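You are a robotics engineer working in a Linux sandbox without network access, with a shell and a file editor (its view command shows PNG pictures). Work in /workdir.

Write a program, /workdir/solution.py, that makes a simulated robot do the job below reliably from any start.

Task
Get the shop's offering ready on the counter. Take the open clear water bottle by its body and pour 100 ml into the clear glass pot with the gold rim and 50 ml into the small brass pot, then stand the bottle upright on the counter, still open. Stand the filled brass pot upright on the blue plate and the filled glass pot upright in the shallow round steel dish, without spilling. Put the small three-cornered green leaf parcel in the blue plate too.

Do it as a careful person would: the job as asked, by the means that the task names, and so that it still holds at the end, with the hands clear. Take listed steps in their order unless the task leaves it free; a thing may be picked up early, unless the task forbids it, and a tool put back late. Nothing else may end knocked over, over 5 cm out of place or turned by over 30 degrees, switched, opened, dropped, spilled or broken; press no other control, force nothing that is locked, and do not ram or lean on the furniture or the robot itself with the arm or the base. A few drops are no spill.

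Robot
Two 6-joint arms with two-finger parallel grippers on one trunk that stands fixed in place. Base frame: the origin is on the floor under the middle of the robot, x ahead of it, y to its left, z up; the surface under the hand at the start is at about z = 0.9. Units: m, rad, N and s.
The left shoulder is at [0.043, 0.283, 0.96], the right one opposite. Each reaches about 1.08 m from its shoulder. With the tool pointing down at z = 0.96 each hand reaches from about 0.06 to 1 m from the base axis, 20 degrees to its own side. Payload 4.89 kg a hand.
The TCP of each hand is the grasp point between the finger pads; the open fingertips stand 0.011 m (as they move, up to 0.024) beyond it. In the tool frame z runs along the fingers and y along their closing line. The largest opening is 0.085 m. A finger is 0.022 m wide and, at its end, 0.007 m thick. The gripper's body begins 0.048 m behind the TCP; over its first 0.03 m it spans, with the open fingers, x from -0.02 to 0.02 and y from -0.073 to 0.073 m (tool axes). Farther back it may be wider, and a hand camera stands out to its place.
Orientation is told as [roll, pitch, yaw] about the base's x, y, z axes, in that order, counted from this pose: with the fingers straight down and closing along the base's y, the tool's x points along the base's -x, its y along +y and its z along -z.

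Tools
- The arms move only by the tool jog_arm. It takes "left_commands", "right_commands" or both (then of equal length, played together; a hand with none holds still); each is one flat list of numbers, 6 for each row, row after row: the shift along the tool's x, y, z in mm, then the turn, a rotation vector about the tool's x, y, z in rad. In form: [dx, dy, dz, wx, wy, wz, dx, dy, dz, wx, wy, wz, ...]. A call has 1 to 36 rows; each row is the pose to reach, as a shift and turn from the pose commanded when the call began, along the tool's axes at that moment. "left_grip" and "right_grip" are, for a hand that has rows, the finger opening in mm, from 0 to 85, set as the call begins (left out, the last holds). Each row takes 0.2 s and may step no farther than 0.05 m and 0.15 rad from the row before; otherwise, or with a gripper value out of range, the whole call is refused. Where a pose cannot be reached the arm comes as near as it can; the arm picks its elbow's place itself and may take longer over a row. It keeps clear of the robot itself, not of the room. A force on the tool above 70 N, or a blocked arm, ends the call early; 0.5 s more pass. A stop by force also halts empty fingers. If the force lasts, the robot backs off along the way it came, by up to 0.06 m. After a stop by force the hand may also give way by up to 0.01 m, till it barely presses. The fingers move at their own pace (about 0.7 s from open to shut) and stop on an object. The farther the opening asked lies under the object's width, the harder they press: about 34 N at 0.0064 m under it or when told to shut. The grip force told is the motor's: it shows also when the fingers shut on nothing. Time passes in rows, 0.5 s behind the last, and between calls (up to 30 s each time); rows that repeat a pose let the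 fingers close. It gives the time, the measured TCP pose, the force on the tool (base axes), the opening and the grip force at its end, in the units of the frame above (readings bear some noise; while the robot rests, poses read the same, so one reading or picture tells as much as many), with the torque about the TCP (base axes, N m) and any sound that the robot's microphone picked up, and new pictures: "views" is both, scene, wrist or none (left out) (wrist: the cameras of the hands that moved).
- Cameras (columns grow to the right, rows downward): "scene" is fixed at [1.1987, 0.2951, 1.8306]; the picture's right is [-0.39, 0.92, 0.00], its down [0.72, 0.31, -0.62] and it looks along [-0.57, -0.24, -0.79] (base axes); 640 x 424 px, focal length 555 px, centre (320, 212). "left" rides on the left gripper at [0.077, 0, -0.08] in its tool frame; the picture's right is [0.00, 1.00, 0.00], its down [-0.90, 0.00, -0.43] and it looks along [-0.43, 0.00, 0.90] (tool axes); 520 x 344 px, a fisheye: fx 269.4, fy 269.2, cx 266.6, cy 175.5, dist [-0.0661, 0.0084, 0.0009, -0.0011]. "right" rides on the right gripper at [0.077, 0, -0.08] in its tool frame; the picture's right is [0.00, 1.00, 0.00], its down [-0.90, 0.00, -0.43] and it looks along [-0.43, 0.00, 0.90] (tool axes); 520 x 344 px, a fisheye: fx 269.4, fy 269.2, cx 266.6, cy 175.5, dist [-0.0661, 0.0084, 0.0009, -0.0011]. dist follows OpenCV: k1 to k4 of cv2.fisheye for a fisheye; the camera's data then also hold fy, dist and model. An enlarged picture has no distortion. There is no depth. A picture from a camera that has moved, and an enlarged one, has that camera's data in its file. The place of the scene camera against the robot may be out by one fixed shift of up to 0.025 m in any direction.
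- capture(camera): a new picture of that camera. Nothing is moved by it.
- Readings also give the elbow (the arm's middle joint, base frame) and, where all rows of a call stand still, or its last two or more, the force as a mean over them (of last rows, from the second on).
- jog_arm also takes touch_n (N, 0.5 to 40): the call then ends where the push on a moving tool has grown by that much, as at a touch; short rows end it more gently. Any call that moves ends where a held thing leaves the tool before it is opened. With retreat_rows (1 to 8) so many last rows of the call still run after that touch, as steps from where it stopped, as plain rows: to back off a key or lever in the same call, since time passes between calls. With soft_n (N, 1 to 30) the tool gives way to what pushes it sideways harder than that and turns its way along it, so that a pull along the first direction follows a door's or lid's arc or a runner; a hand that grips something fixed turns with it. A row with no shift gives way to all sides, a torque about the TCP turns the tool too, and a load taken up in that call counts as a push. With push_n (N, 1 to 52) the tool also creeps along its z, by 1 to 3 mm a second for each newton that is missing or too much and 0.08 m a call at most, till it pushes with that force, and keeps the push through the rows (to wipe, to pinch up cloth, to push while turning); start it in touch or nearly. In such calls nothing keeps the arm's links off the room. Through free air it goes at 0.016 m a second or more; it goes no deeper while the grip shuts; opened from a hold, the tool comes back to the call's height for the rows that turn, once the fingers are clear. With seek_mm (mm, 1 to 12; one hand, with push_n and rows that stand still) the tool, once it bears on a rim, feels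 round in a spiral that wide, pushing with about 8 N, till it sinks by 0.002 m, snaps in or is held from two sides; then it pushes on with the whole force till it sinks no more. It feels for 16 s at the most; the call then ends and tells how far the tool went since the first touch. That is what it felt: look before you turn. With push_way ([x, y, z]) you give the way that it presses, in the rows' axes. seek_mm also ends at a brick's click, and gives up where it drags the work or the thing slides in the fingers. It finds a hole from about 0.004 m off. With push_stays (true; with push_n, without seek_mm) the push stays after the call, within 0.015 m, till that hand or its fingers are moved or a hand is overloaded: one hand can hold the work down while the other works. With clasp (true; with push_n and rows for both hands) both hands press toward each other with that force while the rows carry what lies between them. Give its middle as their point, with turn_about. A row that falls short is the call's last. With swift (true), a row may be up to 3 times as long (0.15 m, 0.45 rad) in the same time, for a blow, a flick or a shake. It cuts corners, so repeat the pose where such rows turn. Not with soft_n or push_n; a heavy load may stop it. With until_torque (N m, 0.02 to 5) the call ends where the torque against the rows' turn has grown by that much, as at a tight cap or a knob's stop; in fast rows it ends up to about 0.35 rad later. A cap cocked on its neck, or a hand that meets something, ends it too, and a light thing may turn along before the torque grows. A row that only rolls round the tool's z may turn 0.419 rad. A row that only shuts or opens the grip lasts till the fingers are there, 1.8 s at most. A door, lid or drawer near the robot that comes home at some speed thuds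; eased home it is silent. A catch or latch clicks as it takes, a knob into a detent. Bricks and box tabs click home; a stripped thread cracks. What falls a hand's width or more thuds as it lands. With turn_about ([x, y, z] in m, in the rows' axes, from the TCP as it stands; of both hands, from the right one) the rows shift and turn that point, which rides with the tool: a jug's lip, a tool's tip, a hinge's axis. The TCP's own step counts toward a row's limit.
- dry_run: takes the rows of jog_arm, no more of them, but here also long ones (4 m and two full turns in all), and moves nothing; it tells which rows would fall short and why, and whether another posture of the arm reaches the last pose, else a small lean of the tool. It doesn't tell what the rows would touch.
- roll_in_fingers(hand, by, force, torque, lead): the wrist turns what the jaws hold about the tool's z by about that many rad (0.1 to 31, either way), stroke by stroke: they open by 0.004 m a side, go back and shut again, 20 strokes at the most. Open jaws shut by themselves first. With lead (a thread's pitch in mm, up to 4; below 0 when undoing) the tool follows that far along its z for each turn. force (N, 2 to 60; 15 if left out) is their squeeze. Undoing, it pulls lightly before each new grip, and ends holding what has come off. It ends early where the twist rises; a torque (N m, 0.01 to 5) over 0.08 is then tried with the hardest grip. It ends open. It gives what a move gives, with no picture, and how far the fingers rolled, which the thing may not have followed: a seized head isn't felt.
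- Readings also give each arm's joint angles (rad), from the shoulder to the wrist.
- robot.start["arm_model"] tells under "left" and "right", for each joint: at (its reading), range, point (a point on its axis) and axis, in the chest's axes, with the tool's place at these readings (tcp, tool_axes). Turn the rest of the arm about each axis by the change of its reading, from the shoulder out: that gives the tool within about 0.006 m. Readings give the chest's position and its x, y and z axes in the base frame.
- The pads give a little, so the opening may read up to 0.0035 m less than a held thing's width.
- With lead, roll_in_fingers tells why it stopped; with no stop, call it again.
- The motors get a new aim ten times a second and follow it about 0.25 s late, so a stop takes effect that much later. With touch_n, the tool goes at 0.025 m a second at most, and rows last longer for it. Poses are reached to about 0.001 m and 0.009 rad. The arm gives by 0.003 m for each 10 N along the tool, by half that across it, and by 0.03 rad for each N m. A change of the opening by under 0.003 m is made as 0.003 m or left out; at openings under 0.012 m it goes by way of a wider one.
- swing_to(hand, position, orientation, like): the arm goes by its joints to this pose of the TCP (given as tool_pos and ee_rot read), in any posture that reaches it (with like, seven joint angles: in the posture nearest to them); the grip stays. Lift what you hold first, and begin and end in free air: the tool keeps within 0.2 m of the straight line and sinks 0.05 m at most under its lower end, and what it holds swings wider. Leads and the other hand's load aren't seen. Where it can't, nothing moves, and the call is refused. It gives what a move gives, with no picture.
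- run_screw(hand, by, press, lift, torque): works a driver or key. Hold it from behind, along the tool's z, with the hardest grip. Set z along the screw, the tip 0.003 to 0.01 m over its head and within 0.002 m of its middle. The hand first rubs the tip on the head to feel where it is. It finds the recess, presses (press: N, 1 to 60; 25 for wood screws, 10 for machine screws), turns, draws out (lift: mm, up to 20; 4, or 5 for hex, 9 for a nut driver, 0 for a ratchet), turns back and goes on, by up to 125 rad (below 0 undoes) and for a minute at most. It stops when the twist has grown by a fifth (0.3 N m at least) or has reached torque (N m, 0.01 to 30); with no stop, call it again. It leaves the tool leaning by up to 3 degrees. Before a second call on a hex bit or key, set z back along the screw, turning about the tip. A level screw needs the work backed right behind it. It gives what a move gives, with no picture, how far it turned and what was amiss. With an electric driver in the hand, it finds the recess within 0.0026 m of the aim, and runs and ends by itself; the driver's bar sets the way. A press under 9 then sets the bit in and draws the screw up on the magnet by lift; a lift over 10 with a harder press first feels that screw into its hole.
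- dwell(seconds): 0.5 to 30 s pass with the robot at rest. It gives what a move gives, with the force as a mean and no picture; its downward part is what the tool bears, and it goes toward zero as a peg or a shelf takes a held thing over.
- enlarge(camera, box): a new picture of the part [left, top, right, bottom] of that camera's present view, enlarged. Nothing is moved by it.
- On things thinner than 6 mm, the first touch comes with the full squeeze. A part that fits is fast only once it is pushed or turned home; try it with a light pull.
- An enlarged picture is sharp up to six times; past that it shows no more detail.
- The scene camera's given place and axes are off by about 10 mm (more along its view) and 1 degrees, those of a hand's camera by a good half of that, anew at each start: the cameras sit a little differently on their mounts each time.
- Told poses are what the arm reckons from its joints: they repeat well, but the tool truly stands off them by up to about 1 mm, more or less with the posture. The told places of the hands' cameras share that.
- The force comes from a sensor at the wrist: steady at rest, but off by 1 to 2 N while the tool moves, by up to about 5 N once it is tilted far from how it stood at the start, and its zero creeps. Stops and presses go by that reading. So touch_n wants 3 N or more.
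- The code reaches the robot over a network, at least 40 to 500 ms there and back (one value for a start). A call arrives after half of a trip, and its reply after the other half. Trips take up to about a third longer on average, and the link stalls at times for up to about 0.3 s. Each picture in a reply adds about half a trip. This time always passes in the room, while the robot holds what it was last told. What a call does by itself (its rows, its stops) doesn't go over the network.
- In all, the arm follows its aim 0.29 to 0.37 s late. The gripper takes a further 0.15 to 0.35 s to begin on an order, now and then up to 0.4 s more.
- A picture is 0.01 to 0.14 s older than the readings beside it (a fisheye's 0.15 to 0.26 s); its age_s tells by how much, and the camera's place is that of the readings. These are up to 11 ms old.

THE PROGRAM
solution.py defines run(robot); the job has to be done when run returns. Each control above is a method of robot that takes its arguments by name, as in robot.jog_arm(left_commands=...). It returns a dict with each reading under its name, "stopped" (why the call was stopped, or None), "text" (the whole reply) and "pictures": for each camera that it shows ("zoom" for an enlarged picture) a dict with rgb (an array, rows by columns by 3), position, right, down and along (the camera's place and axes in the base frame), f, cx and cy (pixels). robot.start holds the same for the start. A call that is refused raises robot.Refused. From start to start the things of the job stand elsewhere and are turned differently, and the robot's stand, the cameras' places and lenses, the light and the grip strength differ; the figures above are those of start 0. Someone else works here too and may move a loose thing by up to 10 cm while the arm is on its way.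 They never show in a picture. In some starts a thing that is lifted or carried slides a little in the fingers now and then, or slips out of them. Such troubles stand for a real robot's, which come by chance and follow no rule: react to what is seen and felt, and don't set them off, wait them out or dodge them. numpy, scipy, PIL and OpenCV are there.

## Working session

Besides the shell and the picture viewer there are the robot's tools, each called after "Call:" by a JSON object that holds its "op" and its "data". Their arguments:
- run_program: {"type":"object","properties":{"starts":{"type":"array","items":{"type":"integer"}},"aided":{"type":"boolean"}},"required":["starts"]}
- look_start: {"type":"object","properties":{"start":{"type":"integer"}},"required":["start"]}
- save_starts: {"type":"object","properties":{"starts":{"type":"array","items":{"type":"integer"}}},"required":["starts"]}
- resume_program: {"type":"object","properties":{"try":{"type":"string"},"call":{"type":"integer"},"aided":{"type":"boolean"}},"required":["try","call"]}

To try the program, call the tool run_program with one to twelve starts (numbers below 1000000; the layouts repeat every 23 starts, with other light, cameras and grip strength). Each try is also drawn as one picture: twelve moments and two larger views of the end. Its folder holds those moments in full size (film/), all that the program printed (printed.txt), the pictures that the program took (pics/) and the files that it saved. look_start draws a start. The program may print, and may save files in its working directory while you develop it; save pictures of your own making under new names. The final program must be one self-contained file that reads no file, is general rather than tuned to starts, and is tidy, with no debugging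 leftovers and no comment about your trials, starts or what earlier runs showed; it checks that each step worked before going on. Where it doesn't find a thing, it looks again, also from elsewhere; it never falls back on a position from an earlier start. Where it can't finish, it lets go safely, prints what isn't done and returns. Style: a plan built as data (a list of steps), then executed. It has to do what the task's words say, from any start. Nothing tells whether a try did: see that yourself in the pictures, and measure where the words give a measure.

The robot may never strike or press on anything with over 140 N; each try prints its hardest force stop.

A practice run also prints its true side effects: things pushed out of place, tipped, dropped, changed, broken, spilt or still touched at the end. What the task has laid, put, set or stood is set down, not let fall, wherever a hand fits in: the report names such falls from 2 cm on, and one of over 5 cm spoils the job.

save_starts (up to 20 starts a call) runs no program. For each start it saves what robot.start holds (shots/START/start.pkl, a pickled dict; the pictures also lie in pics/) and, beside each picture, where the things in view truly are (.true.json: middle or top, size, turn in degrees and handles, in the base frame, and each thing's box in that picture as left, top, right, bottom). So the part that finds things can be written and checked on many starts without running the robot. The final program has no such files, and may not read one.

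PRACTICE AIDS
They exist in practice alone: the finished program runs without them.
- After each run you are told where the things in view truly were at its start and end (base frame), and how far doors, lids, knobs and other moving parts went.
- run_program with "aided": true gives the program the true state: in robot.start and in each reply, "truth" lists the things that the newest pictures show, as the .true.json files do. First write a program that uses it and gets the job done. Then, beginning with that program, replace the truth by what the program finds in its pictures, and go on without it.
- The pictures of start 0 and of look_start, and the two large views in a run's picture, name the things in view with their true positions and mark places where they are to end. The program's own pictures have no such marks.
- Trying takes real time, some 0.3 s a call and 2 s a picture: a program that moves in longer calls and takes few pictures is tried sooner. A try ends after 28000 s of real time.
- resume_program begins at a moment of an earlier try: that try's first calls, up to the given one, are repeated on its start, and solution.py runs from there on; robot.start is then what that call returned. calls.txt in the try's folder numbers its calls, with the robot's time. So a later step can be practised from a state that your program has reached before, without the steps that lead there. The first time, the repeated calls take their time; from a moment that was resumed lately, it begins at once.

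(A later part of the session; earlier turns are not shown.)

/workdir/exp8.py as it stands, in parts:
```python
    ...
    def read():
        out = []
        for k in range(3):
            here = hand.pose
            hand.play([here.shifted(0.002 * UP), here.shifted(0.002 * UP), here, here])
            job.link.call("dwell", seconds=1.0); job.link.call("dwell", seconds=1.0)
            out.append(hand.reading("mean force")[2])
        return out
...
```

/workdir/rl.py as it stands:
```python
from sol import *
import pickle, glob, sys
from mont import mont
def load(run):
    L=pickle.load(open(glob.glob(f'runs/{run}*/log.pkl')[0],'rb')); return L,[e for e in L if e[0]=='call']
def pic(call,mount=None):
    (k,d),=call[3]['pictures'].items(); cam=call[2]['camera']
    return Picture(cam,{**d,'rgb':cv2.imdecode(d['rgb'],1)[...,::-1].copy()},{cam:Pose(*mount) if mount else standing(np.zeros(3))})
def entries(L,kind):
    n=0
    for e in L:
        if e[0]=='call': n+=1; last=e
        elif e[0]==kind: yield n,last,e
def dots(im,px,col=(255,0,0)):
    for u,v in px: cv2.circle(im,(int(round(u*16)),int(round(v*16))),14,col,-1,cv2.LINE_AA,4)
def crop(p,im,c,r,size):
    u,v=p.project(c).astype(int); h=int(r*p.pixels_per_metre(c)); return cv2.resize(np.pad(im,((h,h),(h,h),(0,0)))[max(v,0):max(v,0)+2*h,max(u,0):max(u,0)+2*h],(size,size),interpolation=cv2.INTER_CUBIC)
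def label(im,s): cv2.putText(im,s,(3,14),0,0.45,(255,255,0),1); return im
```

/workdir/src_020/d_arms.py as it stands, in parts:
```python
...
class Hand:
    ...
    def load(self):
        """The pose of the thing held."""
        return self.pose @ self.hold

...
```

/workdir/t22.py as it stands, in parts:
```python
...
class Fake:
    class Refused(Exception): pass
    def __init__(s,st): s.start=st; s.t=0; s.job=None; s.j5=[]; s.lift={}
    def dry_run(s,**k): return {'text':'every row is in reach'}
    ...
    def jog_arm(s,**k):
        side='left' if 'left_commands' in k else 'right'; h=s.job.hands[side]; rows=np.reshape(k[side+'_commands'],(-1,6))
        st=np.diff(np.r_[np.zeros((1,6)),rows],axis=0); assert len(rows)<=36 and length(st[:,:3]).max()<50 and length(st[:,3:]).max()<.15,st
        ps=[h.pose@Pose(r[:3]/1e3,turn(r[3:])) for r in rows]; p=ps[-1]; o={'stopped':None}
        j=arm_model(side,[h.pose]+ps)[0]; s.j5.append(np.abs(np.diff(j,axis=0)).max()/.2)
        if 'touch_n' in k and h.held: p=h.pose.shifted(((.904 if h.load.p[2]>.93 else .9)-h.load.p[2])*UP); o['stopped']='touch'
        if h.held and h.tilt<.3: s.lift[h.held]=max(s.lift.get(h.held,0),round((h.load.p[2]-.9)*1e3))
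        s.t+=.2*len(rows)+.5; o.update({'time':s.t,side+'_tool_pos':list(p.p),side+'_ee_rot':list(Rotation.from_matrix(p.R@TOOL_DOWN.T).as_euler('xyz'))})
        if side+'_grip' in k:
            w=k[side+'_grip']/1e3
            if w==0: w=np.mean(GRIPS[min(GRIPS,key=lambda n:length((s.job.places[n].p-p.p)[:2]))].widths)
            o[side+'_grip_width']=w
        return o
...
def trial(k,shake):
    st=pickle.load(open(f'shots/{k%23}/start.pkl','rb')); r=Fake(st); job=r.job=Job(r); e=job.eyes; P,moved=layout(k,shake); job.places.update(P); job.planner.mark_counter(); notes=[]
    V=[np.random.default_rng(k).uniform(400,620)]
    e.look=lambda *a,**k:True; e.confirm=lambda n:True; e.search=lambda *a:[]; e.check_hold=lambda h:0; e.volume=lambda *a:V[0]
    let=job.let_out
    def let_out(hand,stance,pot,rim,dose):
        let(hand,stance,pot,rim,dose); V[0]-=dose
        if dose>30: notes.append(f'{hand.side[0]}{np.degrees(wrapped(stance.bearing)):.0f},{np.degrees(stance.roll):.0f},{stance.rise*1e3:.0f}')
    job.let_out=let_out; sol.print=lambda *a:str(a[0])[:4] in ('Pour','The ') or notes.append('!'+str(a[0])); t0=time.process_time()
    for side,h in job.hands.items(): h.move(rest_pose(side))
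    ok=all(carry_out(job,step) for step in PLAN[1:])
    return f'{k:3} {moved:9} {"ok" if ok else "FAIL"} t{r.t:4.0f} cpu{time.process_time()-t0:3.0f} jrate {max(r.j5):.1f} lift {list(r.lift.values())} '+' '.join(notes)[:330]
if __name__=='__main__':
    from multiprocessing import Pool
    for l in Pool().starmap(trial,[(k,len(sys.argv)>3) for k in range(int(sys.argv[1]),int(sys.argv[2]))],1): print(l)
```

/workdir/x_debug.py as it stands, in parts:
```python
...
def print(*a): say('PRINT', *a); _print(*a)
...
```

Call:
{"op": "run_program", "data": {"starts": [1025,1026,1027,1028,1029,1030,1031,1032,1033,1034,1035,1036]}}

```text
start 1025: the program ran to its end; ended at 360 s after 318 calls; force stops 0; side effects: none; picture: runs/020_start1025/film.png
truly, at the start (base frame, m): water bottle middle [0.569, -0.066, 1.041], turned 10.0 degrees; glass pot middle [0.527, -0.198, 0.934], turned -20.0 degrees; brass pot middle [0.505, 0.201, 0.93], turned 6.0 degrees; counter top top [0.773, 0.05, 0.9], turned -90.0 degrees; blue plate middle [0.598, 0.418, 0.913], turned 100.0 degrees; parts dish middle [0.529, -0.375, 0.911], turned 70.0 degrees; leaf parcel middle [0.663, 0.051, 0.91], turned -166.0 degrees; bottle cap middle [0.72, -0.05, 0.908], turned -90.0 degrees
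truly, at the end (base frame, m): water bottle middle [0.676, -0.107, 1.041], turned 58.0 degrees; glass pot middle [0.529, -0.378, 0.938], turned -51.0 degrees; brass pot middle [0.581, 0.448, 0.934], turned 32.0 degrees; counter top top [0.773, 0.05, 0.9], turned -90.0 degrees; blue plate middle [0.598, 0.418, 0.913], turned 100.0 degrees; parts dish middle [0.529, -0.375, 0.911], turned 70.0 degrees; leaf parcel middle [0.598, 0.388, 0.917], turned -102.0 degrees
truly, parts that move: small silver reel rotor turns from 0 (shut) to 360 (open) degrees: -0 at the start, -0 to -0 on the way, -0 at the end; bronze reel bail turns from 0 (shut) to 118 (open) degrees: -0 at the start, -0 to -0 on the way, -0 at the end; large silver reel bail turns from 0 (shut) to 118 (open) degrees: -0 at the start, -0 to -0 on the way, -0 at the end; large silver reel rotor turns from 0 (shut) to 360 (open) degrees: 0 at the start, 0 to 0 on the way, 0 at the end; small silver reel crank turns from 0 (shut) to 360 (open) degrees: -0 at the start, -0 to -0 on the way, -0 at the end; small silver reel grip turns from 0 (shut) to 360 (open) degrees: 0 at the start, 0 to 0 on the way, 0 at the end; bronze reel rotor turns from 0 (shut) to 360 (open) degrees: -0 at the start, -0 to -0 on the way, -0 at the end; medium silver reel rotor turns from 0 (shut) to 360 (open) degrees: -0 at the start, -0 to -0 on the way, -0 at the end
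Poured 100 ml into the glass pot
Poured 49 ml into the brass pot
The bottle holds 149 ml less than before
Done

start 1026: the program ran to its end; ended at 366 s after 347 calls; force stops 0; side effects: none; picture: runs/020_start1026/film.png
truly, at the start (base frame, m): water bottle middle [0.621, -0.094, 1.041], turned 78.0 degrees; glass pot middle [0.75, -0.307, 0.934], turned 8.0 degrees; brass pot middle [0.68, 0.075, 0.93], turned -27.0 degrees; counter top top [0.823, 0.051, 0.9], turned -90.0 degrees; blue plate middle [0.632, 0.391, 0.913], turned 25.0 degrees; parts dish middle [0.645, -0.503, 0.911], turned 175.0 degrees; leaf parcel middle [0.532, 0.147, 0.91], turned -8.0 degrees
truly, at the end (base frame, m): water bottle middle [0.626, -0.137, 1.041], turned 137.0 degrees; glass pot middle [0.644, -0.502, 0.938], turned -21.0 degrees; brass pot middle [0.632, 0.427, 0.934], turned 35.0 degrees; counter top top [0.823, 0.051, 0.9], turned -90.0 degrees; blue plate middle [0.632, 0.391, 0.913], turned 25.0 degrees; parts dish middle [0.645, -0.503, 0.911], turned 175.0 degrees; leaf parcel middle [0.615, 0.355, 0.914], turned -45.0 degrees
truly, parts that move: large silver reel bail turns from 0 (shut) to 118 (open) degrees: -0 at the start, -0 to -0 on the way, -0 at the end; large silver reel rotor turns from 0 (shut) to 360 (open) degrees: 0 at the start, 0 to 0 on the way, 0 at the end; medium silver reel rotor turns from 0 (shut) to 360 (open) degrees: -0 at the start, -0 to -0 on the way, -0 at the end; small silver reel rotor turns from 0 (shut) to 360 (open) degrees: -0 at the start, -0 to -0 on the way, -0 at the end; medium silver reel crank turns from 0 (shut) to 360 (open) degrees: -0 at the start, -0 to -0 on the way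, -0 at the end; small silver reel crank turns from 0 (shut) to 360 (open) degrees: -0 at the start, -0 to -0 on the way, -0 at the end; small silver reel anti-reverse switch turns from -22 (shut) to 22 (open) degrees: -22 at the start, -22 to -22 on the way, -22 at the end; small silver reel grip turns from 0 (shut) to 360 (open) degrees: 0 at the start, 0 to 0 on the way, 0 at the end
Poured 101 ml into the glass pot
Poured 51 ml into the brass pot
The bottle holds 154 ml less than before
Done

start 1027: the program ran to its end; ended at 440 s after 338 calls; force stops 0; side effects: none; picture: runs/020_start1027/film.png
truly, at the start (base frame, m): water bottle middle [0.543, -0.081, 1.041], turned -126.0 degrees; glass pot middle [0.566, -0.234, 0.934], turned -127.0 degrees; brass pot middle [0.538, 0.045, 0.93], turned 116.0 degrees; counter top top [0.773, 0.0, 0.9], turned -90.0 degrees; blue plate middle [0.552, 0.528, 0.913], turned 46.0 degrees; parts dish middle [0.478, -0.506, 0.911], turned -2.0 degrees; leaf parcel middle [0.576, 0.258, 0.91], turned 144.0 degrees; bottle cap middle [0.72, -0.1, 0.908], turned -90.0 degrees
truly, at the end (base frame, m): water bottle middle [0.672, -0.029, 1.041], turned -137.0 degrees; glass pot middle [0.478, -0.505, 0.938], turned -158.0 degrees; brass pot middle [0.553, 0.566, 0.934], turned 177.0 degrees; counter top top [0.773, 0.0, 0.9], turned -90.0 degrees; blue plate middle [0.552, 0.528, 0.913], turned 46.0 degrees; parts dish middle [0.478, -0.506, 0.911], turned -2.0 degrees; leaf parcel middle [0.553, 0.502, 0.916], turned -117.0 degrees
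truly, parts that move: bronze reel bail turns from 0 (shut) to 118 (open) degrees: -0 at the start, -0 to -0 on the way, -0 at the end; bronze reel rotor turns from 0 (shut) to 360 (open) degrees: -0 at the start, -0 to -0 on the way, -0 at the end; small silver reel bail turns from 0 (shut) to 118 (open) degrees: -0 at the start, -0 to -0 on the way, -0 at the end; large silver reel bail turns from 0 (shut) to 118 (open) degrees: -0 at the start, -0 to -0 on the way, -0 at the end; medium silver reel rotor turns from 0 (shut) to 360 (open) degrees: -0 at the start, -0 to -0 on the way, -0 at the end; large silver reel rotor turns from 0 (shut) to 360 (open) degrees: 0 at the start, 0 to 0 on the way, 0 at the end; medium silver reel bail turns from 0 (shut) to 118 (open) degrees: -0 at the start, -0 to -0 on the way, -0 at the end; small silver reel rotor turns from 0 (shut) to 360 (open) degrees: -0 at the start, -0 to -0 on the way, -0 at the end
Poured 104 ml into the glass pot
Poured 54 ml into the brass pot
The bottle holds 157 ml less than before
Done

start 1028: the program ran to its end; ended at 571 s after 381 calls; force stops 0; side effects: none; picture: runs/020_start1028/film.png
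truly, at the start (base frame, m): water bottle middle [0.507, 0.034, 1.041], turned 157.0 degrees; glass pot middle [0.574, -0.212, 0.934], turned 167.0 degrees; brass pot middle [0.708, 0.154, 0.93], turned -168.0 degrees; counter top top [0.773, 0.1, 0.9], turned -90.0 degrees; blue plate middle [0.575, 0.592, 0.913], turned -92.0 degrees; parts dish middle [0.526, -0.438, 0.911], turned 60.0 degrees; leaf parcel middle [0.582, 0.179, 0.91], turned -152.0 degrees
truly, at the end (base frame, m): water bottle middle [0.532, -0.012, 1.041], turned -162.0 degrees; glass pot middle [0.525, -0.438, 0.938], turned 155.0 degrees; brass pot middle [0.576, 0.629, 0.934], turned -153.0 degrees; counter top top [0.773, 0.1, 0.9], turned -90.0 degrees; blue plate middle [0.575, 0.592, 0.913], turned -92.0 degrees; parts dish middle [0.526, -0.438, 0.911], turned 60.0 degrees; leaf parcel middle [0.577, 0.562, 0.917], turned -118.0 degrees
truly, parts that move: small silver reel rotor turns from 0 (shut) to 360 (open) degrees: -0 at the start, -0 to -0 on the way, -0 at the end; small silver reel bail turns from 0 (shut) to 118 (open) degrees: -0 at the start, -0 to -0 on the way, -0 at the end; large silver reel bail turns from 0 (shut) to 118 (open) degrees: -0 at the start, -0 to -0 on the way, -0 at the end; large silver reel rotor turns from 0 (shut) to 360 (open) degrees: 0 at the start, 0 to 0 on the way, 0 at the end; bronze reel bail turns from 0 (shut) to 118 (open) degrees: -0 at the start, -0 to -0 on the way, -0 at the end; medium silver reel rotor turns from 0 (shut) to 360 (open) degrees: -0 at the start, -0 to -0 on the way, -0 at the end; medium silver reel bail turns from 0 (shut) to 118 (open) degrees: -0 at the start, -0 to -0 on the way, -0 at the end; medium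 silver reel crank turns from 0 (shut) to 360 (open) degrees: -0 at the start, -0 to -0 on the way, -0 at the end
pour 100 ml into the glass pot: the right hand fell short of its pose
Poured 99 ml into the glass pot
Poured 51 ml into the brass pot
The bottle holds 147 ml less than before
Done

start 1029: the program ran to its end; ended at 420 s after 329 calls; force stops 0; side effects: none; picture: runs/020_start1029/film.png
truly, at the start (base frame, m): water bottle middle [0.637, -0.034, 1.041], turned -131.0 degrees; glass pot middle [0.606, -0.235, 0.934], turned 148.0 degrees; brass pot middle [0.656, 0.204, 0.93], turned 61.0 degrees; counter top top [0.873, 0.05, 0.9], turned -90.0 degrees; blue plate middle [0.626, 0.433, 0.913], turned -173.0 degrees; parts dish middle [0.681, -0.438, 0.911], turned -125.0 degrees; leaf parcel middle [0.78, 0.202, 0.91], turned -179.0 degrees
truly, at the end (base frame, m): water bottle middle [0.648, -0.017, 1.041], turned -116.0 degrees; glass pot middle [0.681, -0.439, 0.938], turned 131.0 degrees; brass pot middle [0.607, 0.463, 0.934], turned 77.0 degrees; counter top top [0.873, 0.05, 0.9], turned -90.0 degrees; blue plate middle [0.626, 0.433, 0.913], turned -173.0 degrees; parts dish middle [0.681, -0.438, 0.911], turned -125.0 degrees; leaf parcel middle [0.625, 0.406, 0.916], turned -104.0 degrees
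truly, parts that move: large silver reel bail turns from 0 (shut) to 118 (open) degrees: -0 at the start, -0 to -0 on the way, -0 at the end; large silver reel rotor turns from 0 (shut) to 360 (open) degrees: 0 at the start, 0 to 0 on the way, 0 at the end; small silver reel rotor turns from 0 (shut) to 360 (open) degrees: -0 at the start, -0 to -0 on the way, -0 at the end; small silver reel anti-reverse switch turns from -22 (shut) to 22 (open) degrees: -22 at the start, -22 to -22 on the way, -22 at the end; small silver reel crank turns from 0 (shut) to 360 (open) degrees: -0 at the start, -0 to -0 on the way, -0 at the end; bronze reel rotor turns from 0 (shut) to 360 (open) degrees: -0 at the start, -0 to -0 on the way, -0 at the end; bronze reel crank turns from 0 (shut) to 360 (open) degrees: -0 at the start, -0 to -0 on the way, -0 at the end; bronze reel bail turns from 0 (shut) to 118 (open) degrees: -0 at the start, -0 to -0 on the way, -0 at the end
Poured 99 ml into the glass pot
Poured 52 ml into the brass pot
The bottle holds 157 ml less than before
Done

start 1030: the program ran to its end; ended at 393 s after 315 calls; force stops 0; side effects: none; picture: runs/020_start1030/film.png
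truly, at the start (base frame, m): water bottle middle [0.612, -0.145, 1.041], turned -27.0 degrees; glass pot middle [0.475, -0.238, 0.934], turned 12.0 degrees; brass pot middle [0.508, -0.012, 0.93], turned -83.0 degrees; counter top top [0.773, 0.001, 0.9], turned -90.0 degrees; blue plate middle [0.518, 0.531, 0.913], turned -35.0 degrees; parts dish middle [0.583, -0.366, 0.911], turned -94.0 degrees; leaf parcel middle [0.672, 0.072, 0.91], turned 152.0 degrees
truly, at the end (base frame, m): water bottle middle [0.677, -0.159, 1.041], turned 0.0 degrees; glass pot middle [0.583, -0.366, 0.938], turned -18.0 degrees; brass pot middle [0.501, 0.563, 0.934], turned -23.0 degrees; counter top top [0.773, 0.001, 0.9], turned -90.0 degrees; blue plate middle [0.518, 0.531, 0.913], turned -35.0 degrees; parts dish middle [0.583, -0.366, 0.911], turned -94.0 degrees; leaf parcel middle [0.518, 0.503, 0.916], turned -103.0 degrees
truly, parts that move: bronze reel bail turns from 0 (shut) to 118 (open) degrees: -0 at the start, -0 to -0 on the way, -0 at the end; bronze reel rotor turns from 0 (shut) to 360 (open) degrees: -0 at the start, -0 to -0 on the way, -0 at the end; small silver reel bail turns from 0 (shut) to 118 (open) degrees: -0 at the start, -0 to -0 on the way, -0 at the end; small silver reel rotor turns from 0 (shut) to 360 (open) degrees: -0 at the start, -0 to -0 on the way, -0 at the end; large silver reel bail turns from 0 (shut) to 118 (open) degrees: -0 at the start, -0 to -0 on the way, -0 at the end; large silver reel rotor turns from 0 (shut) to 360 (open) degrees: 0 at the start, 0 to 0 on the way, 0 at the end; medium silver reel rotor turns from 0 (shut) to 360 (open) degrees: -0 at the start, -0 to -0 on the way, -0 at the end; small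 silver reel crank turns from 0 (shut) to 360 (open) degrees: -0 at the start, -0 to -0 on the way, -0 at the end
Poured 101 ml into the glass pot
Poured 50 ml into the brass pot
The bottle holds 148 ml less than before
Done

start 1031: the program ran to its end; ended at 427 s after 316 calls; force stops 0; side effects: none; picture: runs/020_start1031/film.png
truly, at the start (base frame, m): water bottle middle [0.693, 0.137, 1.041], turned 56.0 degrees; glass pot middle [0.732, -0.128, 0.934], turned -64.0 degrees; brass pot middle [0.778, 0.245, 0.93], turned 35.0 degrees; counter top top [0.823, 0.1, 0.9], turned -90.0 degrees; blue plate middle [0.609, 0.552, 0.913], turned 18.0 degrees; parts dish middle [0.527, -0.186, 0.911], turned -105.0 degrees; leaf parcel middle [0.551, 0.057, 0.91], turned -112.0 degrees
truly, at the end (base frame, m): water bottle middle [0.748, 0.084, 1.041], turned 38.0 degrees; glass pot middle [0.527, -0.186, 0.938], turned -94.0 degrees; brass pot middle [0.607, 0.589, 0.934], turned 50.0 degrees; counter top top [0.823, 0.1, 0.9], turned -90.0 degrees; blue plate middle [0.609, 0.552, 0.913], turned 18.0 degrees; parts dish middle [0.527, -0.186, 0.911], turned -105.0 degrees; leaf parcel middle [0.591, 0.511, 0.916], turned -43.0 degrees
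truly, parts that move: medium silver reel rotor turns from 0 (shut) to 360 (open) degrees: -0 at the start, -0 to -0 on the way, -0 at the end; medium silver reel crank turns from 0 (shut) to 360 (open) degrees: -0 at the start, -0 to -0 on the way, -0 at the end; large silver reel bail turns from 0 (shut) to 118 (open) degrees: -0 at the start, -0 to -0 on the way, -0 at the end; medium silver reel bail turns from 0 (shut) to 118 (open) degrees: -0 at the start, -0 to -0 on the way, -0 at the end; large silver reel rotor turns from 0 (shut) to 360 (open) degrees: 0 at the start, 0 to 0 on the way, 0 at the end; small silver reel rotor turns from 0 (shut) to 360 (open) degrees: -0 at the start, -0 to -0 on the way, -0 at the end; small silver reel crank turns from 0 (shut) to 360 (open) degrees: -0 at the start, -0 to -0 on the way, -0 at the end; small silver reel bail turns from 0 (shut) to 118 (open) degrees: -0 at the start, -0 to -0 on the way, -0 at the end
Poured 102 ml into the glass pot
Poured 48 ml into the brass pot
The bottle holds 152 ml less than before
Done

start 1032: the program ran to its end; ended at 744 s after 554 calls; force stops 0; side effects: brass pot tipped; spilled 47 ml or g; something was spilt; picture: runs/020_start1032/film.png
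truly, at the start (base frame, m): water bottle middle [0.525, 0.074, 1.041], turned -77.0 degrees; glass pot middle [0.615, -0.153, 0.934], turned 129.0 degrees; brass pot middle [0.711, 0.109, 0.93], turned 173.0 degrees; counter top top [0.773, 0.1, 0.9], turned -90.0 degrees; blue plate middle [0.56, 0.479, 0.913], turned -80.0 degrees; parts dish middle [0.546, -0.322, 0.911], turned -162.0 degrees; leaf parcel middle [0.585, 0.236, 0.91], turned -128.0 degrees
truly, at the end (base frame, m): water bottle middle [0.53, 0.014, 1.041], turned -108.0 degrees; glass pot middle [0.545, -0.322, 0.938], turned 116.0 degrees; brass pot middle [0.537, 0.522, 0.935], turned 24.0 degrees; counter top top [0.773, 0.1, 0.9], turned -90.0 degrees; blue plate middle [0.56, 0.479, 0.913], turned -81.0 degrees; parts dish middle [0.546, -0.322, 0.911], turned -162.0 degrees; leaf parcel middle [0.559, 0.46, 0.915], turned -101.0 degrees
truly, parts that move: small silver reel rotor turns from 0 (shut) to 360 (open) degrees: -0 at the start, -0 to -0 on the way, -0 at the end; small silver reel bail turns from 0 (shut) to 118 (open) degrees: -0 at the start, -0 to -0 on the way, -0 at the end; large silver reel bail turns from 0 (shut) to 118 (open) degrees: -0 at the start, -0 to -0 on the way, -0 at the end; medium silver reel rotor turns from 0 (shut) to 360 (open) degrees: -0 at the start, -0 to -0 on the way, -0 at the end; large silver reel rotor turns from 0 (shut) to 360 (open) degrees: 0 at the start, 0 to 0 on the way, 0 at the end; medium silver reel bail turns from 0 (shut) to 118 (open) degrees: -0 at the start, -0 to -0 on the way, -0 at the end; medium silver reel anti-reverse switch turns from -22 (shut) to 22 (open) degrees: -22 at the start, -22 to -22 on the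 way, -22 at the end; medium silver reel crank turns from 0 (shut) to 360 (open) degrees: -0 at the start, -0 to -0 on the way, -0 at the end
Poured 101 ml into the glass pot
Poured 48 ml into the brass pot
The bottle holds 155 ml less than before
stand the brass pot on the plate: the brass pot has slipped out of the fingers
stand the brass pot on the plate: the fingers did not get the brass pot
stand the brass pot on the plate: the fingers did not get the brass pot
stand the brass pot on the plate: the fingers did not get the brass pot
stand the brass pot on the plate: the fingers did not get the brass pot
stand the brass pot on the plate: the fingers did not get the brass pot
stand the brass pot on the plate: the fingers did not get the brass pot
stand the brass pot on the plate: the brass pot is not to be found
Done
The brass pot slipped out of the fingers on the way and may have lost water

start 1033: the program ran to its end; ended at 370 s after 304 calls; force stops 0; side effects: none; picture: runs/020_start1033/film.png
truly, at the start (base frame, m): water bottle middle [0.473, -0.132, 1.041], turned -66.0 degrees; glass pot middle [0.645, -0.174, 0.934], turned 128.0 degrees; brass pot middle [0.514, 0.014, 0.93], turned 99.0 degrees; counter top top [0.773, 0.05, 0.9], turned -90.0 degrees; blue plate middle [0.554, 0.427, 0.913], turned -138.0 degrees; parts dish middle [0.497, -0.446, 0.911], turned -3.0 degrees; leaf parcel middle [0.497, 0.174, 0.91], turned -50.0 degrees
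truly, at the end (base frame, m): water bottle middle [0.676, 0.037, 1.041], turned -122.0 degrees; glass pot middle [0.496, -0.447, 0.938], turned 100.0 degrees; brass pot middle [0.556, 0.464, 0.934], turned 144.0 degrees; counter top top [0.773, 0.05, 0.9], turned -90.0 degrees; blue plate middle [0.554, 0.427, 0.913], turned -138.0 degrees; parts dish middle [0.497, -0.446, 0.911], turned -3.0 degrees; leaf parcel middle [0.537, 0.386, 0.916], turned -43.0 degrees
truly, parts that move: small silver reel rotor turns from 0 (shut) to 360 (open) degrees: -0 at the start, -0 to -0 on the way, -0 at the end; small silver reel bail turns from 0 (shut) to 118 (open) degrees: -0 at the start, -0 to -0 on the way, -0 at the end; bronze reel bail turns from 0 (shut) to 118 (open) degrees: -0 at the start, -0 to -0 on the way, -0 at the end; large silver reel bail turns from 0 (shut) to 118 (open) degrees: -0 at the start, -0 to -0 on the way, -0 at the end; medium silver reel bail turns from 0 (shut) to 118 (open) degrees: -0 at the start, -0 to -0 on the way, -0 at the end; medium silver reel rotor turns from 0 (shut) to 360 (open) degrees: -0 at the start, -0 to -0 on the way, -0 at the end; large silver reel rotor turns from 0 (shut) to 360 (open) degrees: 0 at the start, 0 to 0 on the way, 0 at the end; bronze reel rotor turns from 0 (shut) to 360 (open) degrees: -0 at the start, -0 to -0 on the way, -0 at the end
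Poured 99 ml into the glass pot
Poured 51 ml into the brass pot
The bottle holds 153 ml less than before
Done

start 1034: the program ran to its end; ended at 440 s after 322 calls; force stops 0; side effects: none; picture: runs/020_start1034/film.png
truly, at the start (base frame, m): water bottle middle [0.655, -0.033, 1.041], turned 92.0 degrees; glass pot middle [0.74, -0.212, 0.934], turned 137.0 degrees; brass pot middle [0.688, 0.115, 0.93], turned 74.0 degrees; counter top top [0.823, 0.1, 0.9], turned -90.0 degrees; blue plate middle [0.582, 0.431, 0.913], turned 14.0 degrees; parts dish middle [0.664, -0.401, 0.911], turned 28.0 degrees; leaf parcel middle [0.554, 0.184, 0.91], turned -89.0 degrees; bottle cap middle [0.77, 0.0, 0.908], turned -90.0 degrees
truly, at the end (base frame, m): water bottle middle [0.627, -0.061, 1.041], turned 114.0 degrees; glass pot middle [0.662, -0.402, 0.938], turned 126.0 degrees; brass pot middle [0.582, 0.467, 0.934], turned 103.0 degrees; counter top top [0.823, 0.1, 0.9], turned -90.0 degrees; blue plate middle [0.582, 0.431, 0.913], turned 14.0 degrees; parts dish middle [0.664, -0.401, 0.911], turned 28.0 degrees; leaf parcel middle [0.584, 0.392, 0.914], turned -24.0 degrees
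truly, parts that move: large silver reel bail turns from 0 (shut) to 118 (open) degrees: -0 at the start, -0 to -0 on the way, -0 at the end; large silver reel rotor turns from 0 (shut) to 360 (open) degrees: 0 at the start, 0 to 0 on the way, 0 at the end; medium silver reel rotor turns from 0 (shut) to 360 (open) degrees: -0 at the start, -0 to -0 on the way, -0 at the end; small silver reel rotor turns from 0 (shut) to 360 (open) degrees: -0 at the start, -0 to -0 on the way, -0 at the end; medium silver reel crank turns from 0 (shut) to 360 (open) degrees: -0 at the start, -0 to -0 on the way, -0 at the end; small silver reel crank turns from 0 (shut) to 360 (open) degrees: -0 at the start, -0 to -0 on the way, -0 at the end; small silver reel bail turns from 0 (shut) to 118 (open) degrees: -0 at the start, -0 to -0 on the way, -0 at the end; bronze reel rotor turns from 0 (shut) to 360 (open) degrees: -0 at the start, -0 to -0 on the way, -0 at the end
Poured 102 ml into the glass pot
Poured 51 ml into the brass pot
The bottle holds 155 ml less than before
Done

start 1035: the program ran to its end; ended at 407 s after 340 calls; force stops 0; side effects: none; picture: runs/020_start1035/film.png
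truly, at the start (base frame, m): water bottle middle [0.647, 0.05, 1.041], turned -74.0 degrees; glass pot middle [0.683, -0.223, 0.934], turned 20.0 degrees; brass pot middle [0.74, 0.186, 0.93], turned 148.0 degrees; counter top top [0.823, 0.05, 0.9], turned -90.0 degrees; blue plate middle [0.714, 0.422, 0.913], turned -95.0 degrees; parts dish middle [0.668, -0.387, 0.911], turned -117.0 degrees; leaf parcel middle [0.533, 0.241, 0.91], turned 128.0 degrees
truly, at the end (base frame, m): water bottle middle [0.649, 0.01, 1.041], turned -71.0 degrees; glass pot middle [0.667, -0.387, 0.938], turned 4.0 degrees; brass pot middle [0.733, 0.453, 0.934], turned 163.0 degrees; counter top top [0.823, 0.05, 0.9], turned -90.0 degrees; blue plate middle [0.714, 0.422, 0.913], turned -95.0 degrees; parts dish middle [0.668, -0.387, 0.911], turned -117.0 degrees; leaf parcel middle [0.702, 0.398, 0.916], turned -146.0 degrees
truly, parts that move: large silver reel bail turns from 0 (shut) to 118 (open) degrees: -0 at the start, -0 to -0 on the way, -0 at the end; large silver reel rotor turns from 0 (shut) to 360 (open) degrees: 0 at the start, 0 to 0 on the way, 0 at the end; medium silver reel rotor turns from 0 (shut) to 360 (open) degrees: -0 at the start, -0 to -0 on the way, -0 at the end; medium silver reel bail turns from 0 (shut) to 118 (open) degrees: -0 at the start, -0 to -0 on the way, -0 at the end; small silver reel rotor turns from 0 (shut) to 360 (open) degrees: -0 at the start, -0 to -0 on the way, -0 at the end; small silver reel crank turns from 0 (shut) to 360 (open) degrees: -0 at the start, -0 to -0 on the way, -0 at the end; small silver reel bail turns from 0 (shut) to 118 (open) degrees: -0 at the start, -0 to -0 on the way, -0 at the end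; bronze reel rotor turns from 0 (shut) to 360 (open) degrees: -0 at the start, -0 to -0 on the way, -0 at the end
Poured 101 ml into the glass pot
Poured 53 ml into the brass pot
The bottle holds 161 ml less than before
Done

start 1036: the program ran to its end; ended at 437 s after 329 calls; force stops 0; side effects: none; picture: runs/020_start1036/film.png
truly, at the start (base frame, m): water bottle middle [0.494, -0.121, 1.041], turned 88.0 degrees; glass pot middle [0.491, -0.231, 0.934], turned -35.0 degrees; brass pot middle [0.599, 0.112, 0.93], turned 82.0 degrees; counter top top [0.773, 0.0, 0.9], turned -90.0 degrees; blue plate middle [0.62, 0.364, 0.913], turned -163.0 degrees; parts dish middle [0.607, -0.424, 0.911], turned 74.0 degrees; leaf parcel middle [0.706, 0.122, 0.91], turned 8.0 degrees; small silver reel spool middle [0.872, 0.33, 0.962], turned -103.0 degrees
truly, at the end (base frame, m): water bottle middle [0.653, -0.132, 1.041], turned 151.0 degrees; glass pot middle [0.606, -0.424, 0.938], turned -65.0 degrees; brass pot middle [0.603, 0.396, 0.934], turned 112.0 degrees; counter top top [0.773, 0.0, 0.9], turned -90.0 degrees; blue plate middle [0.62, 0.364, 0.913], turned -163.0 degrees; parts dish middle [0.607, -0.424, 0.911], turned 74.0 degrees; leaf parcel middle [0.623, 0.322, 0.914], turned -15.0 degrees
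truly, parts that move: bronze reel bail turns from 0 (shut) to 118 (open) degrees: -0 at the start, -0 to -0 on the way, -0 at the end; bronze reel rotor turns from 0 (shut) to 360 (open) degrees: -0 at the start, -0 to -0 on the way, -0 at the end; small silver reel bail turns from 0 (shut) to 118 (open) degrees: -0 at the start, -0 to -0 on the way, -0 at the end; large silver reel bail turns from 0 (shut) to 118 (open) degrees: -0 at the start, -0 to -0 on the way, -0 at the end; large silver reel rotor turns from 0 (shut) to 360 (open) degrees: 0 at the start, 0 to 0 on the way, 0 at the end; medium silver reel rotor turns from 0 (shut) to 360 (open) degrees: -0 at the start, -0 to -0 on the way, -0 at the end; medium silver reel crank turns from 0 (shut) to 360 (open) degrees: -0 at the start, -0 to -0 on the way, -0 at the end; small silver reel rotor turns from 0 (shut) to 360 (open) degrees: -0 at the start, -0 to -0 on the way, -0 at the end
Poured 102 ml into the glass pot
Poured 50 ml into the brass pot
The bottle holds 150 ml less than before
Done
```

View /workdir/runs/020_start1032/film.png

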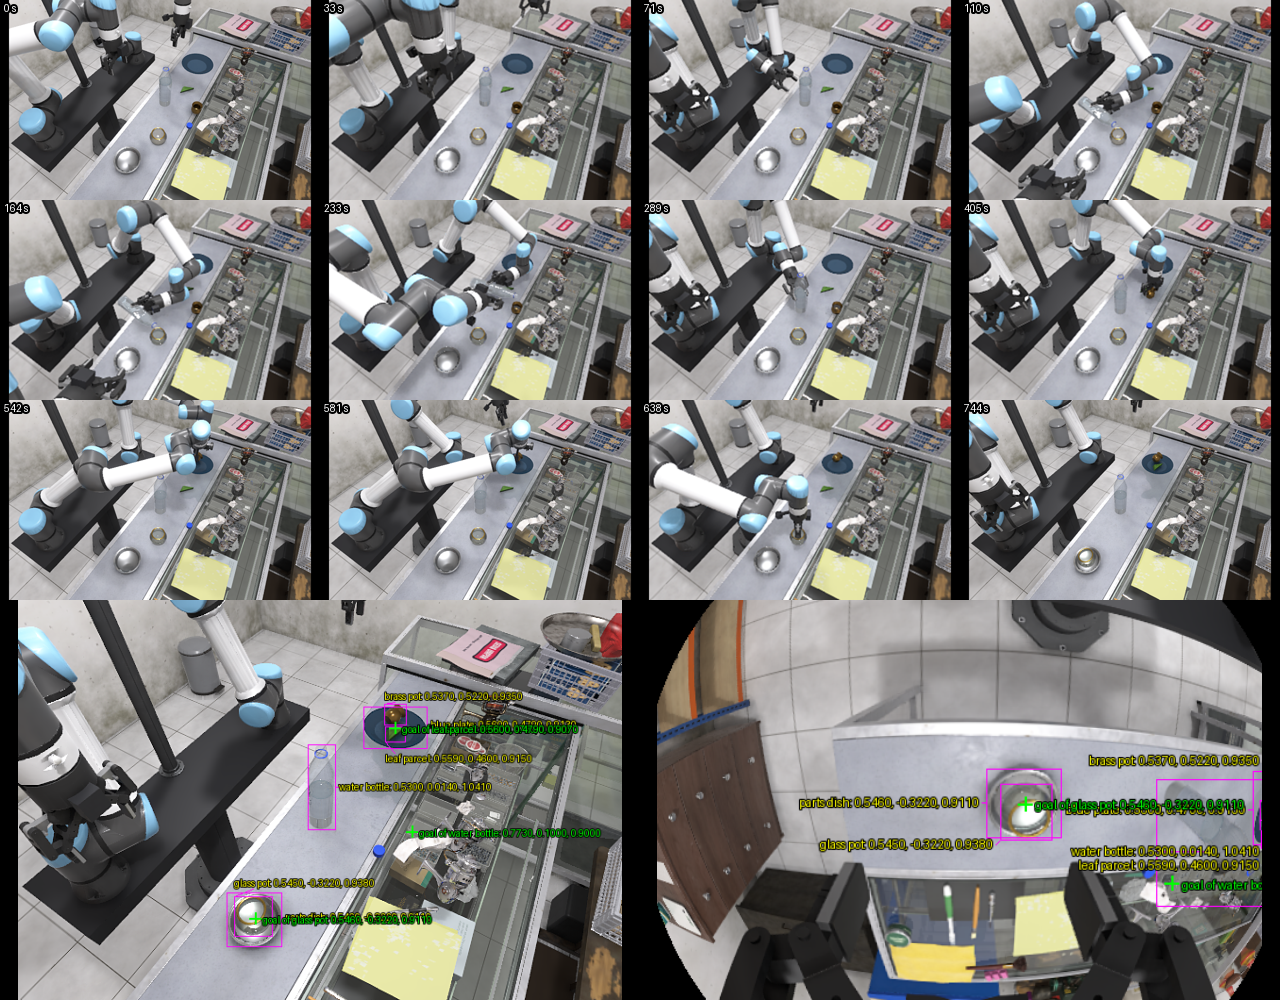

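```bash
cd /workdir && awk '/STEP stand the brass/{p=1} p' runs/020_start1032/log.txt | head -75 | cut -c1-150; echo; grep -n -B14 -A14 "fell short" runs/020_start1028/log.txt | cut -c1-150; cat t23.py
```

```text
 299.2 STEP stand the brass pot on the plate
 299.2   see brass pot right q0.92 [0 0 0]  #213
 299.2   see brass pot scene q0.90 [0 0 0]  #214
 299.2   see plate scene q1.00 [0 0 0]  #215
 307.1   route left [0.71 0.11 1.  ] (4, np.float64(1.023))
 313.9   see brass pot left q0.85 [-1  0  0]  #220
 313.9   see brass pot right q0.77 [1 1 0]  #221
 323.2   lower False [0.7119 0.1103 0.9431]
 327.1 SEIZED left brass pot 0.0576 39.5
 327.1   see cap left q1.00 [ 0 -2  0]  #226
 327.1   see bottle scene q1.00 [0 0 0]  #227
 327.1   route left [0.62 0.32 0.95] (3, np.float64(0.983))
 332.6 STOP stopped in row 11 (left hand): the held thing left the tool; the commanded pose is now the measured one
 334.4 PRINT stand the brass pot on the plate: the brass pot has slipped out of the fingers
 338.7   see brass pot left q0.12 [-16 -29 -45] REJECT #234
 338.7   see brass pot scene q0.65 [-28 -34   0]  #235
 338.7   see plate left q0.83 [0 1 0]  #236
 338.7   see plate scene q0.62 [0 0 0]  #237
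 342.8   route left [0.63 0.2  1.  ] (3, np.float64(1.053))
 348.8   see brass pot left q0.41 [-8  5  0] GLIMPSE #242
 348.8   see brass pot scene q0.62 [ 0 -2  0]  #243
 358.1   lower False [0.6341 0.1986 0.9434]
 360.3 PRINT stand the brass pot on the plate: the fingers did not get the brass pot
 364.4   see brass pot left q0.29 [-6  2 -4] REJECT #249
 364.4   see brass pot scene q0.67 [-1 -4  0]  #250
 364.4   see plate scene q0.65 [0 0 0]  #251
 367.8   route left [0.63 0.2  1.  ] (3, np.float64(1.013))
 372.0   see brass pot left q0.38 [-6  2 -6] REJECT #256
 372.0   see brass pot scene q0.65 [-1 -4  0]  #257
 381.3   lower False [0.6338 0.1992 0.9435]
 383.4 PRINT stand the brass pot on the plate: the fingers did not get the brass pot
 387.5   see brass pot left q0.38 [-6  2 -5] REJECT #263
 387.5   see brass pot scene q0.58 [ 0 -3  0]  #264
 387.5   see plate scene q0.65 [0 0 0]  #265
 391.1   route left [0.63 0.2  1.  ] (3, np.float64(1.013))
 395.3   see brass pot left q0.38 [-6  2 -6] REJECT #270
 395.3   see brass pot scene q0.56 [ 0 -3  0]  #271
 404.6   lower False [0.6338 0.199  0.9439]
 407.0 PRINT stand the brass pot on the plate: the fingers did not get the brass pot
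 411.1   see brass pot left q0.56 [ 10 -15 -38] REJECT #277
 411.1   see brass pot scene q0.65 [ 0 -3  0]  #278
 411.1   see plate scene q0.65 [0 0 0]  #279
 414.5   route left [0.63 0.2  1.  ] (3, np.float64(1.013))
 418.7   see brass pot left q0.38 [-5  2 -6] REJECT #284
 418.7   see brass pot scene q0.62 [ 0 -4  0]  #285
 428.0   lower False [0.6341 0.1993 0.9424]
 430.4 PRINT stand the brass pot on the plate: the fingers did not get the brass pot
 434.5   see brass pot left q0.33 [-5  3 -5] REJECT #291
 434.5   see brass pot scene q0.60 [ 0 -3  0]  #292
 434.5   see plate scene q0.65 [0 0 0]  #293
 437.9   route left [0.63 0.2  1.  ] (3, np.float64(1.012))
 442.4   see brass pot left q0.62 [ 13 -12 -37] REJECT #298
 442.4   see brass pot scene q0.54 [ 0 -3  0]  #299
 451.8   lower False [0.6335 0.1996 0.9429]
 453.9 PRINT stand the brass pot on the plate: the fingers did not get the brass pot
 458.1   see brass pot left q0.54 [ 13 -11 -38] REJECT #305
 458.1   see brass pot scene q0.58 [ 0 -2  0]  #306
 458.1   see plate scene q0.56 [0 0 0]  #307
 458.1   see plate left q0.48 [ 0 -1  0]  #308
 462.1   route left [0.63 0.2  1.  ] (3, np.float64(1.013))
 466.7   see brass pot left q0.35 [-5  4 -6] REJECT #313
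 466.7   see brass pot scene q0.62 [ 0 -2  0]  #314
 475.9   lower False [0.6339 0.1992 0.9433]
 478.2 PRINT stand the brass pot on the plate: the fingers did not get the brass pot
 482.6   see brass pot left q0.67 [ 11 -16 -39] REJECT #320
 482.6   see brass pot scene q0.67 [ 0 -4  0]  #321
 482.6   see plate scene q0.65 [0 0 0]  #322
 486.0   route left [0.63 0.2  1.  ] (3, np.float64(1.013))
 491.9   see brass pot left q0.33 [-1 -6  8] REJECT #327
 491.9   see brass pot scene q0.48 [-1 -4  0] GLIMPSE #328
 501.2   lower False [0.6333 0.1988 0.9439]
 505.1 SEIZED left brass pot 0.0572 39.7
 505.1   see parcel left q0.67 [-5  4  0]  #333
 505.1   see cap right q1.00 [0 1 0]  #334
 505.1   see bottle scene q1.00 [0 0 0]  #335

62-  80.5   see glass pot scene q0.94 [0 0 0]  #73
63-  80.5   see dish scene q0.81 [ 0 -1  0]  #74
64-  80.5   see parcel left q0.99 [0 0 0]  #75
65-  80.5   see cap left q0.98 [ 1 -1  0]  #76
66-  80.5   route left [0.62 0.24 1.32] (3, np.float64(1.322))
67-  91.5   see glass pot left q0.93 [1 1 0]  #79
68-  91.5   see glass pot scene q0.94 [0 0 0]  #80
69-  91.5   route right [ 0.43 -0.18  1.02] (4, np.float64(1.024))
70-  99.6   see glass pot left q0.94 [1 1 0]  #85
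71-  99.6   see glass pot scene q0.95 [0 0 0]  #86
72-  99.6 STANCE right glass pot [345.  90.] 0.0
73- 103.1   ring left 0.47 [ 0.4288 -0.1994  1.1614] #88
74- 103.1   ring scene 0.07 [ 0.4294 -0.1908  1.1415] #89
75- 103.1   hold turn -11.52 ring [-27.3   0.  -22.7] w 0.0628 sd 0.6
76: 106.8 PRINT pour 100 ml into the glass pot: the right hand fell short of its pose
77- 106.8   see glass pot left q0.97 [1 1 0]  #91
78- 106.8   see parcel scene q0.99 [0 0 0]  #92
79- 106.8   route left [0.4  0.42 1.3 ] (3, np.float64(1.321))
80- 114.8   route right [ 0.53 -0.04  1.04] (3, np.float64(1.045))
81- 120.3   ring scene 0.48 [ 0.5124 -0.0427  1.1816] #97
82- 120.3   ring left 0.39 [ 0.511  -0.0418  1.1819] #98
83- 120.3   hold turn -20.26 ring [-47.8   0.  -26.6] w 0.0628 sd 0.5
84- 126.5   lower True [ 0.5279 -0.037   1.0297]
85- 126.5 LANDED bottle slide 0.2
86- 131.1   see bottle left q0.74 [3 1 0]  #103
87- 131.1   see bottle scene q1.00 [3 2 0]  #104
88- 131.1   see bottle left q0.73 [0 0 0]  #105
89- 131.1   see bottle scene q1.00 [0 0 0]  #106
90- 131.1   level left [0.1617 0.6646] 539.9 #107
# print the calls between two times: python3 t23.py run t0 t1
from rl import *
L=pickle.load(open(f'runs/{sys.argv[1]}/log.pkl','rb')); n=0
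for e in L:
    if e[0]!='call': continue
    n+=1; r=e[3]
    if 'time' in r: t=r['time']
    if not float(sys.argv[2])<=t<=float(sys.argv[3]) or e[1]=='dry_run': continue
    if e[1] in('enlarge','capture'): print(n,e[1],e[2]['camera']); continue
    s='left' if 'left_commands' in e[2] else 'right'; rows=np.reshape(e[2].get(s+'_commands',[0]*6),(-1,6))
    print(n,t,e[1],s,len(rows),rows[-1].round(2),e[2].get(s+'_grip'),'pos',r[s+'_tool_pos'],'F',r[s+'_force'],'M',r[s+'_moment'],'w',r[s+'_grip_width'],r[s+'_grip_force'],r.get('stopped'),r.get('sound') or r.get('sounds') or '', [(x['name'][:5],x.get('centre'),x.get('tilt')) for x in r.get('truth') or [] if x['name'].startswith(sys.argv[4])] if len(sys.argv)>4 else '')
```

```bash
cd /workdir && python3 - <<'E'
s=open('t22.py').read()
s=s.replace("        if h.held and h.tilt<.3: s.lift[h.held]=max(s.lift.get(h.held,0),round((h.load.p[2]-.9)*1e3))\n",
"        if h.held and 'touch_n' not in k and not s.pouring: s.lift[h.held]=s.lift.get(h.held,0)+.2*sum((q@h.hold).p[2]>(.93 if h.held!='parcel' else .95) for q in ps)\n")
s=s.replace("s.j5=[];","s.j5=[]; s.pouring=False;").replace("let(hand,stance,pot,rim,dose);","r.pouring=True; let(hand,stance,pot,rim,dose); r.pouring=False;")
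s=s.replace("lift {list(r.lift.values())}","high {[round(float(v),1) for v in r.lift.values()]}")
s=s.replace("""    for l in Pool().starmap(trial,[(k,len(sys.argv)>3) for k in range(int(sys.argv[1]),int(sys.argv[2]))],1): print(l)""",
"""    ls=Pool().starmap(trial,[(k,len(sys.argv)>3) for k in range(int(sys.argv[1]),int(sys.argv[2]))],1)
    for l in ls: print(l)
    H=np.array([eval(l[l.index('['):l.index(']')+1]) for l in ls if ' ok ' in l]); print('MEAN high',H.mean(0).round(2),'more than usual',(H>np.median(H,0)+.9).sum(0),len(H))""")
open('t22.py','w').write(s)
E
python3 t22.py 0 23 | cut -c1-110; python3 t22.py 23 115 s | grep -E "FAIL|!|MEAN" | cut -c1-200
for r in runs/019* runs/020*; do awk '/SEIZED/{h=$4} /LANDED/{if(h!="glass"&&h!="brass")h=""} /STEP/&&!/pour|bottle on/{h=""} /route/&&h!=""{print FILENAME,h,$0}' $r/log.txt; done | grep -E "brass|glass" | awk '{gsub(/[()]/," "); print $1,$2,$NF}' | sed 's/runs.//; s/.log.txt//' | awk '($2=="brass"&&$3>0.96&&$3<1.1)||($2=="glass"&&$3>0.985&&$3<1.1)' | awk '{k=$1" "$2; a[k]=a[k]" "$3} END{for(k in a)print k,a[k]}' | sort | awk 'NF>3'
```

```text
  0           ok t 234 cpu  3 jrate 1.3 high [0.0, 2.6, 1.8, 0.0] r-15,90,0 r15,90,0
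  1           ok t 241 cpu  4 jrate 1.4 high [8.8, 2.6, 1.8, 0.0] r0,90,0 r30,90,0
  2           ok t 238 cpu  3 jrate 1.7 high [0.0, 2.4, 1.8, 0.0] r-15,90,0 r15,90,0
  3           ok t 238 cpu  3 jrate 1.4 high [0.0, 2.4, 1.8, 0.0] r-15,90,0 r30,90,0
  4           ok t 232 cpu  3 jrate 1.5 high [0.0, 2.6, 1.8, 0.0] r-15,90,0 r30,90,0
  5           ok t 231 cpu  3 jrate 1.5 high [10.2, 2.6, 1.8, 0.0] l-15,-90,0 l-15,-90,0
  6           ok t 233 cpu  4 jrate 1.5 high [0.0, 2.6, 1.8, 0.0] r-15,90,0 r45,90,0
  7           ok t 230 cpu  3 jrate 1.3 high [0.0, 2.6, 1.8, 0.0] l-45,-90,0 l0,-90,0
  8           ok t 230 cpu  3 jrate 1.5 high [4.6, 2.6, 2.0, 0.0] r0,90,0 r45,90,0
  9           ok t 244 cpu  4 jrate 1.2 high [7.2, 2.6, 1.8, 0.0] r15,90,0 r15,90,0
 10           ok t 239 cpu  4 jrate 1.4 high [0.0, 2.6, 1.8, 0.0] r0,90,0 r15,90,0
 11           ok t 233 cpu  3 jrate 1.5 high [0.0, 2.6, 1.8, 0.0] r-15,90,0 r30,90,0
 12           ok t 236 cpu  3 jrate 1.3 high [0.0, 2.6, 1.8, 0.0] l-45,-90,0 l-15,-90,0
 13           ok t 234 cpu  3 jrate 1.5 high [0.0, 2.6, 1.8, 0.0] r0,90,0 r30,90,0
 14           ok t 231 cpu  3 jrate 1.5 high [0.0, 2.6, 1.8, 0.0] r-15,90,0 r30,90,0
 15           ok t 239 cpu  3 jrate 1.3 high [11.2, 6.6, 1.8, 0.0] l-45,-90,0 l0,-90,0
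 16           ok t 233 cpu  3 jrate 1.6 high [0.0, 2.6, 1.8, 0.0] r-15,90,0 r30,90,0
 17           ok t 235 cpu  3 jrate 1.4 high [0.0, 2.6, 1.8, 0.0] r0,90,0 r30,90,0
 18           ok t 235 cpu  3 jrate 1.2 high [10.0, 2.6, 1.8, 0.0] l-30,-82,0 l-30,-90,0
 19           ok t 237 cpu  3 jrate 1.5 high [4.6, 2.6, 1.8, 0.0] l-15,-90,0 l-15,-90,0
 20           ok t 229 cpu  4 jrate 1.3 high [0.0, 5.4, 1.8, 0.0] l-15,-90,0 l0,-90,18
 21           ok t 229 cpu  3 jrate 1.2 high [0.0, 4.4, 1.8, 0.0] r15,90,0 r15,90,0
 22           ok t 232 cpu  3 jrate 1.4 high [0.0, 2.6, 1.8, 0.0] r0,90,0 r15,90,0
MEAN high [2.46 2.96 1.81 0.  ] more than usual [7 3 0 0] 23
MEAN high [2.52 3.02 1.81 0.  ] more than usual [30 14  0  0] 92
020_start1026 brass  1.024 0.986
020_start1032 brass  0.983 1.053 1.013 1.013 1.013 1.012 1.013 1.013 0.986
```

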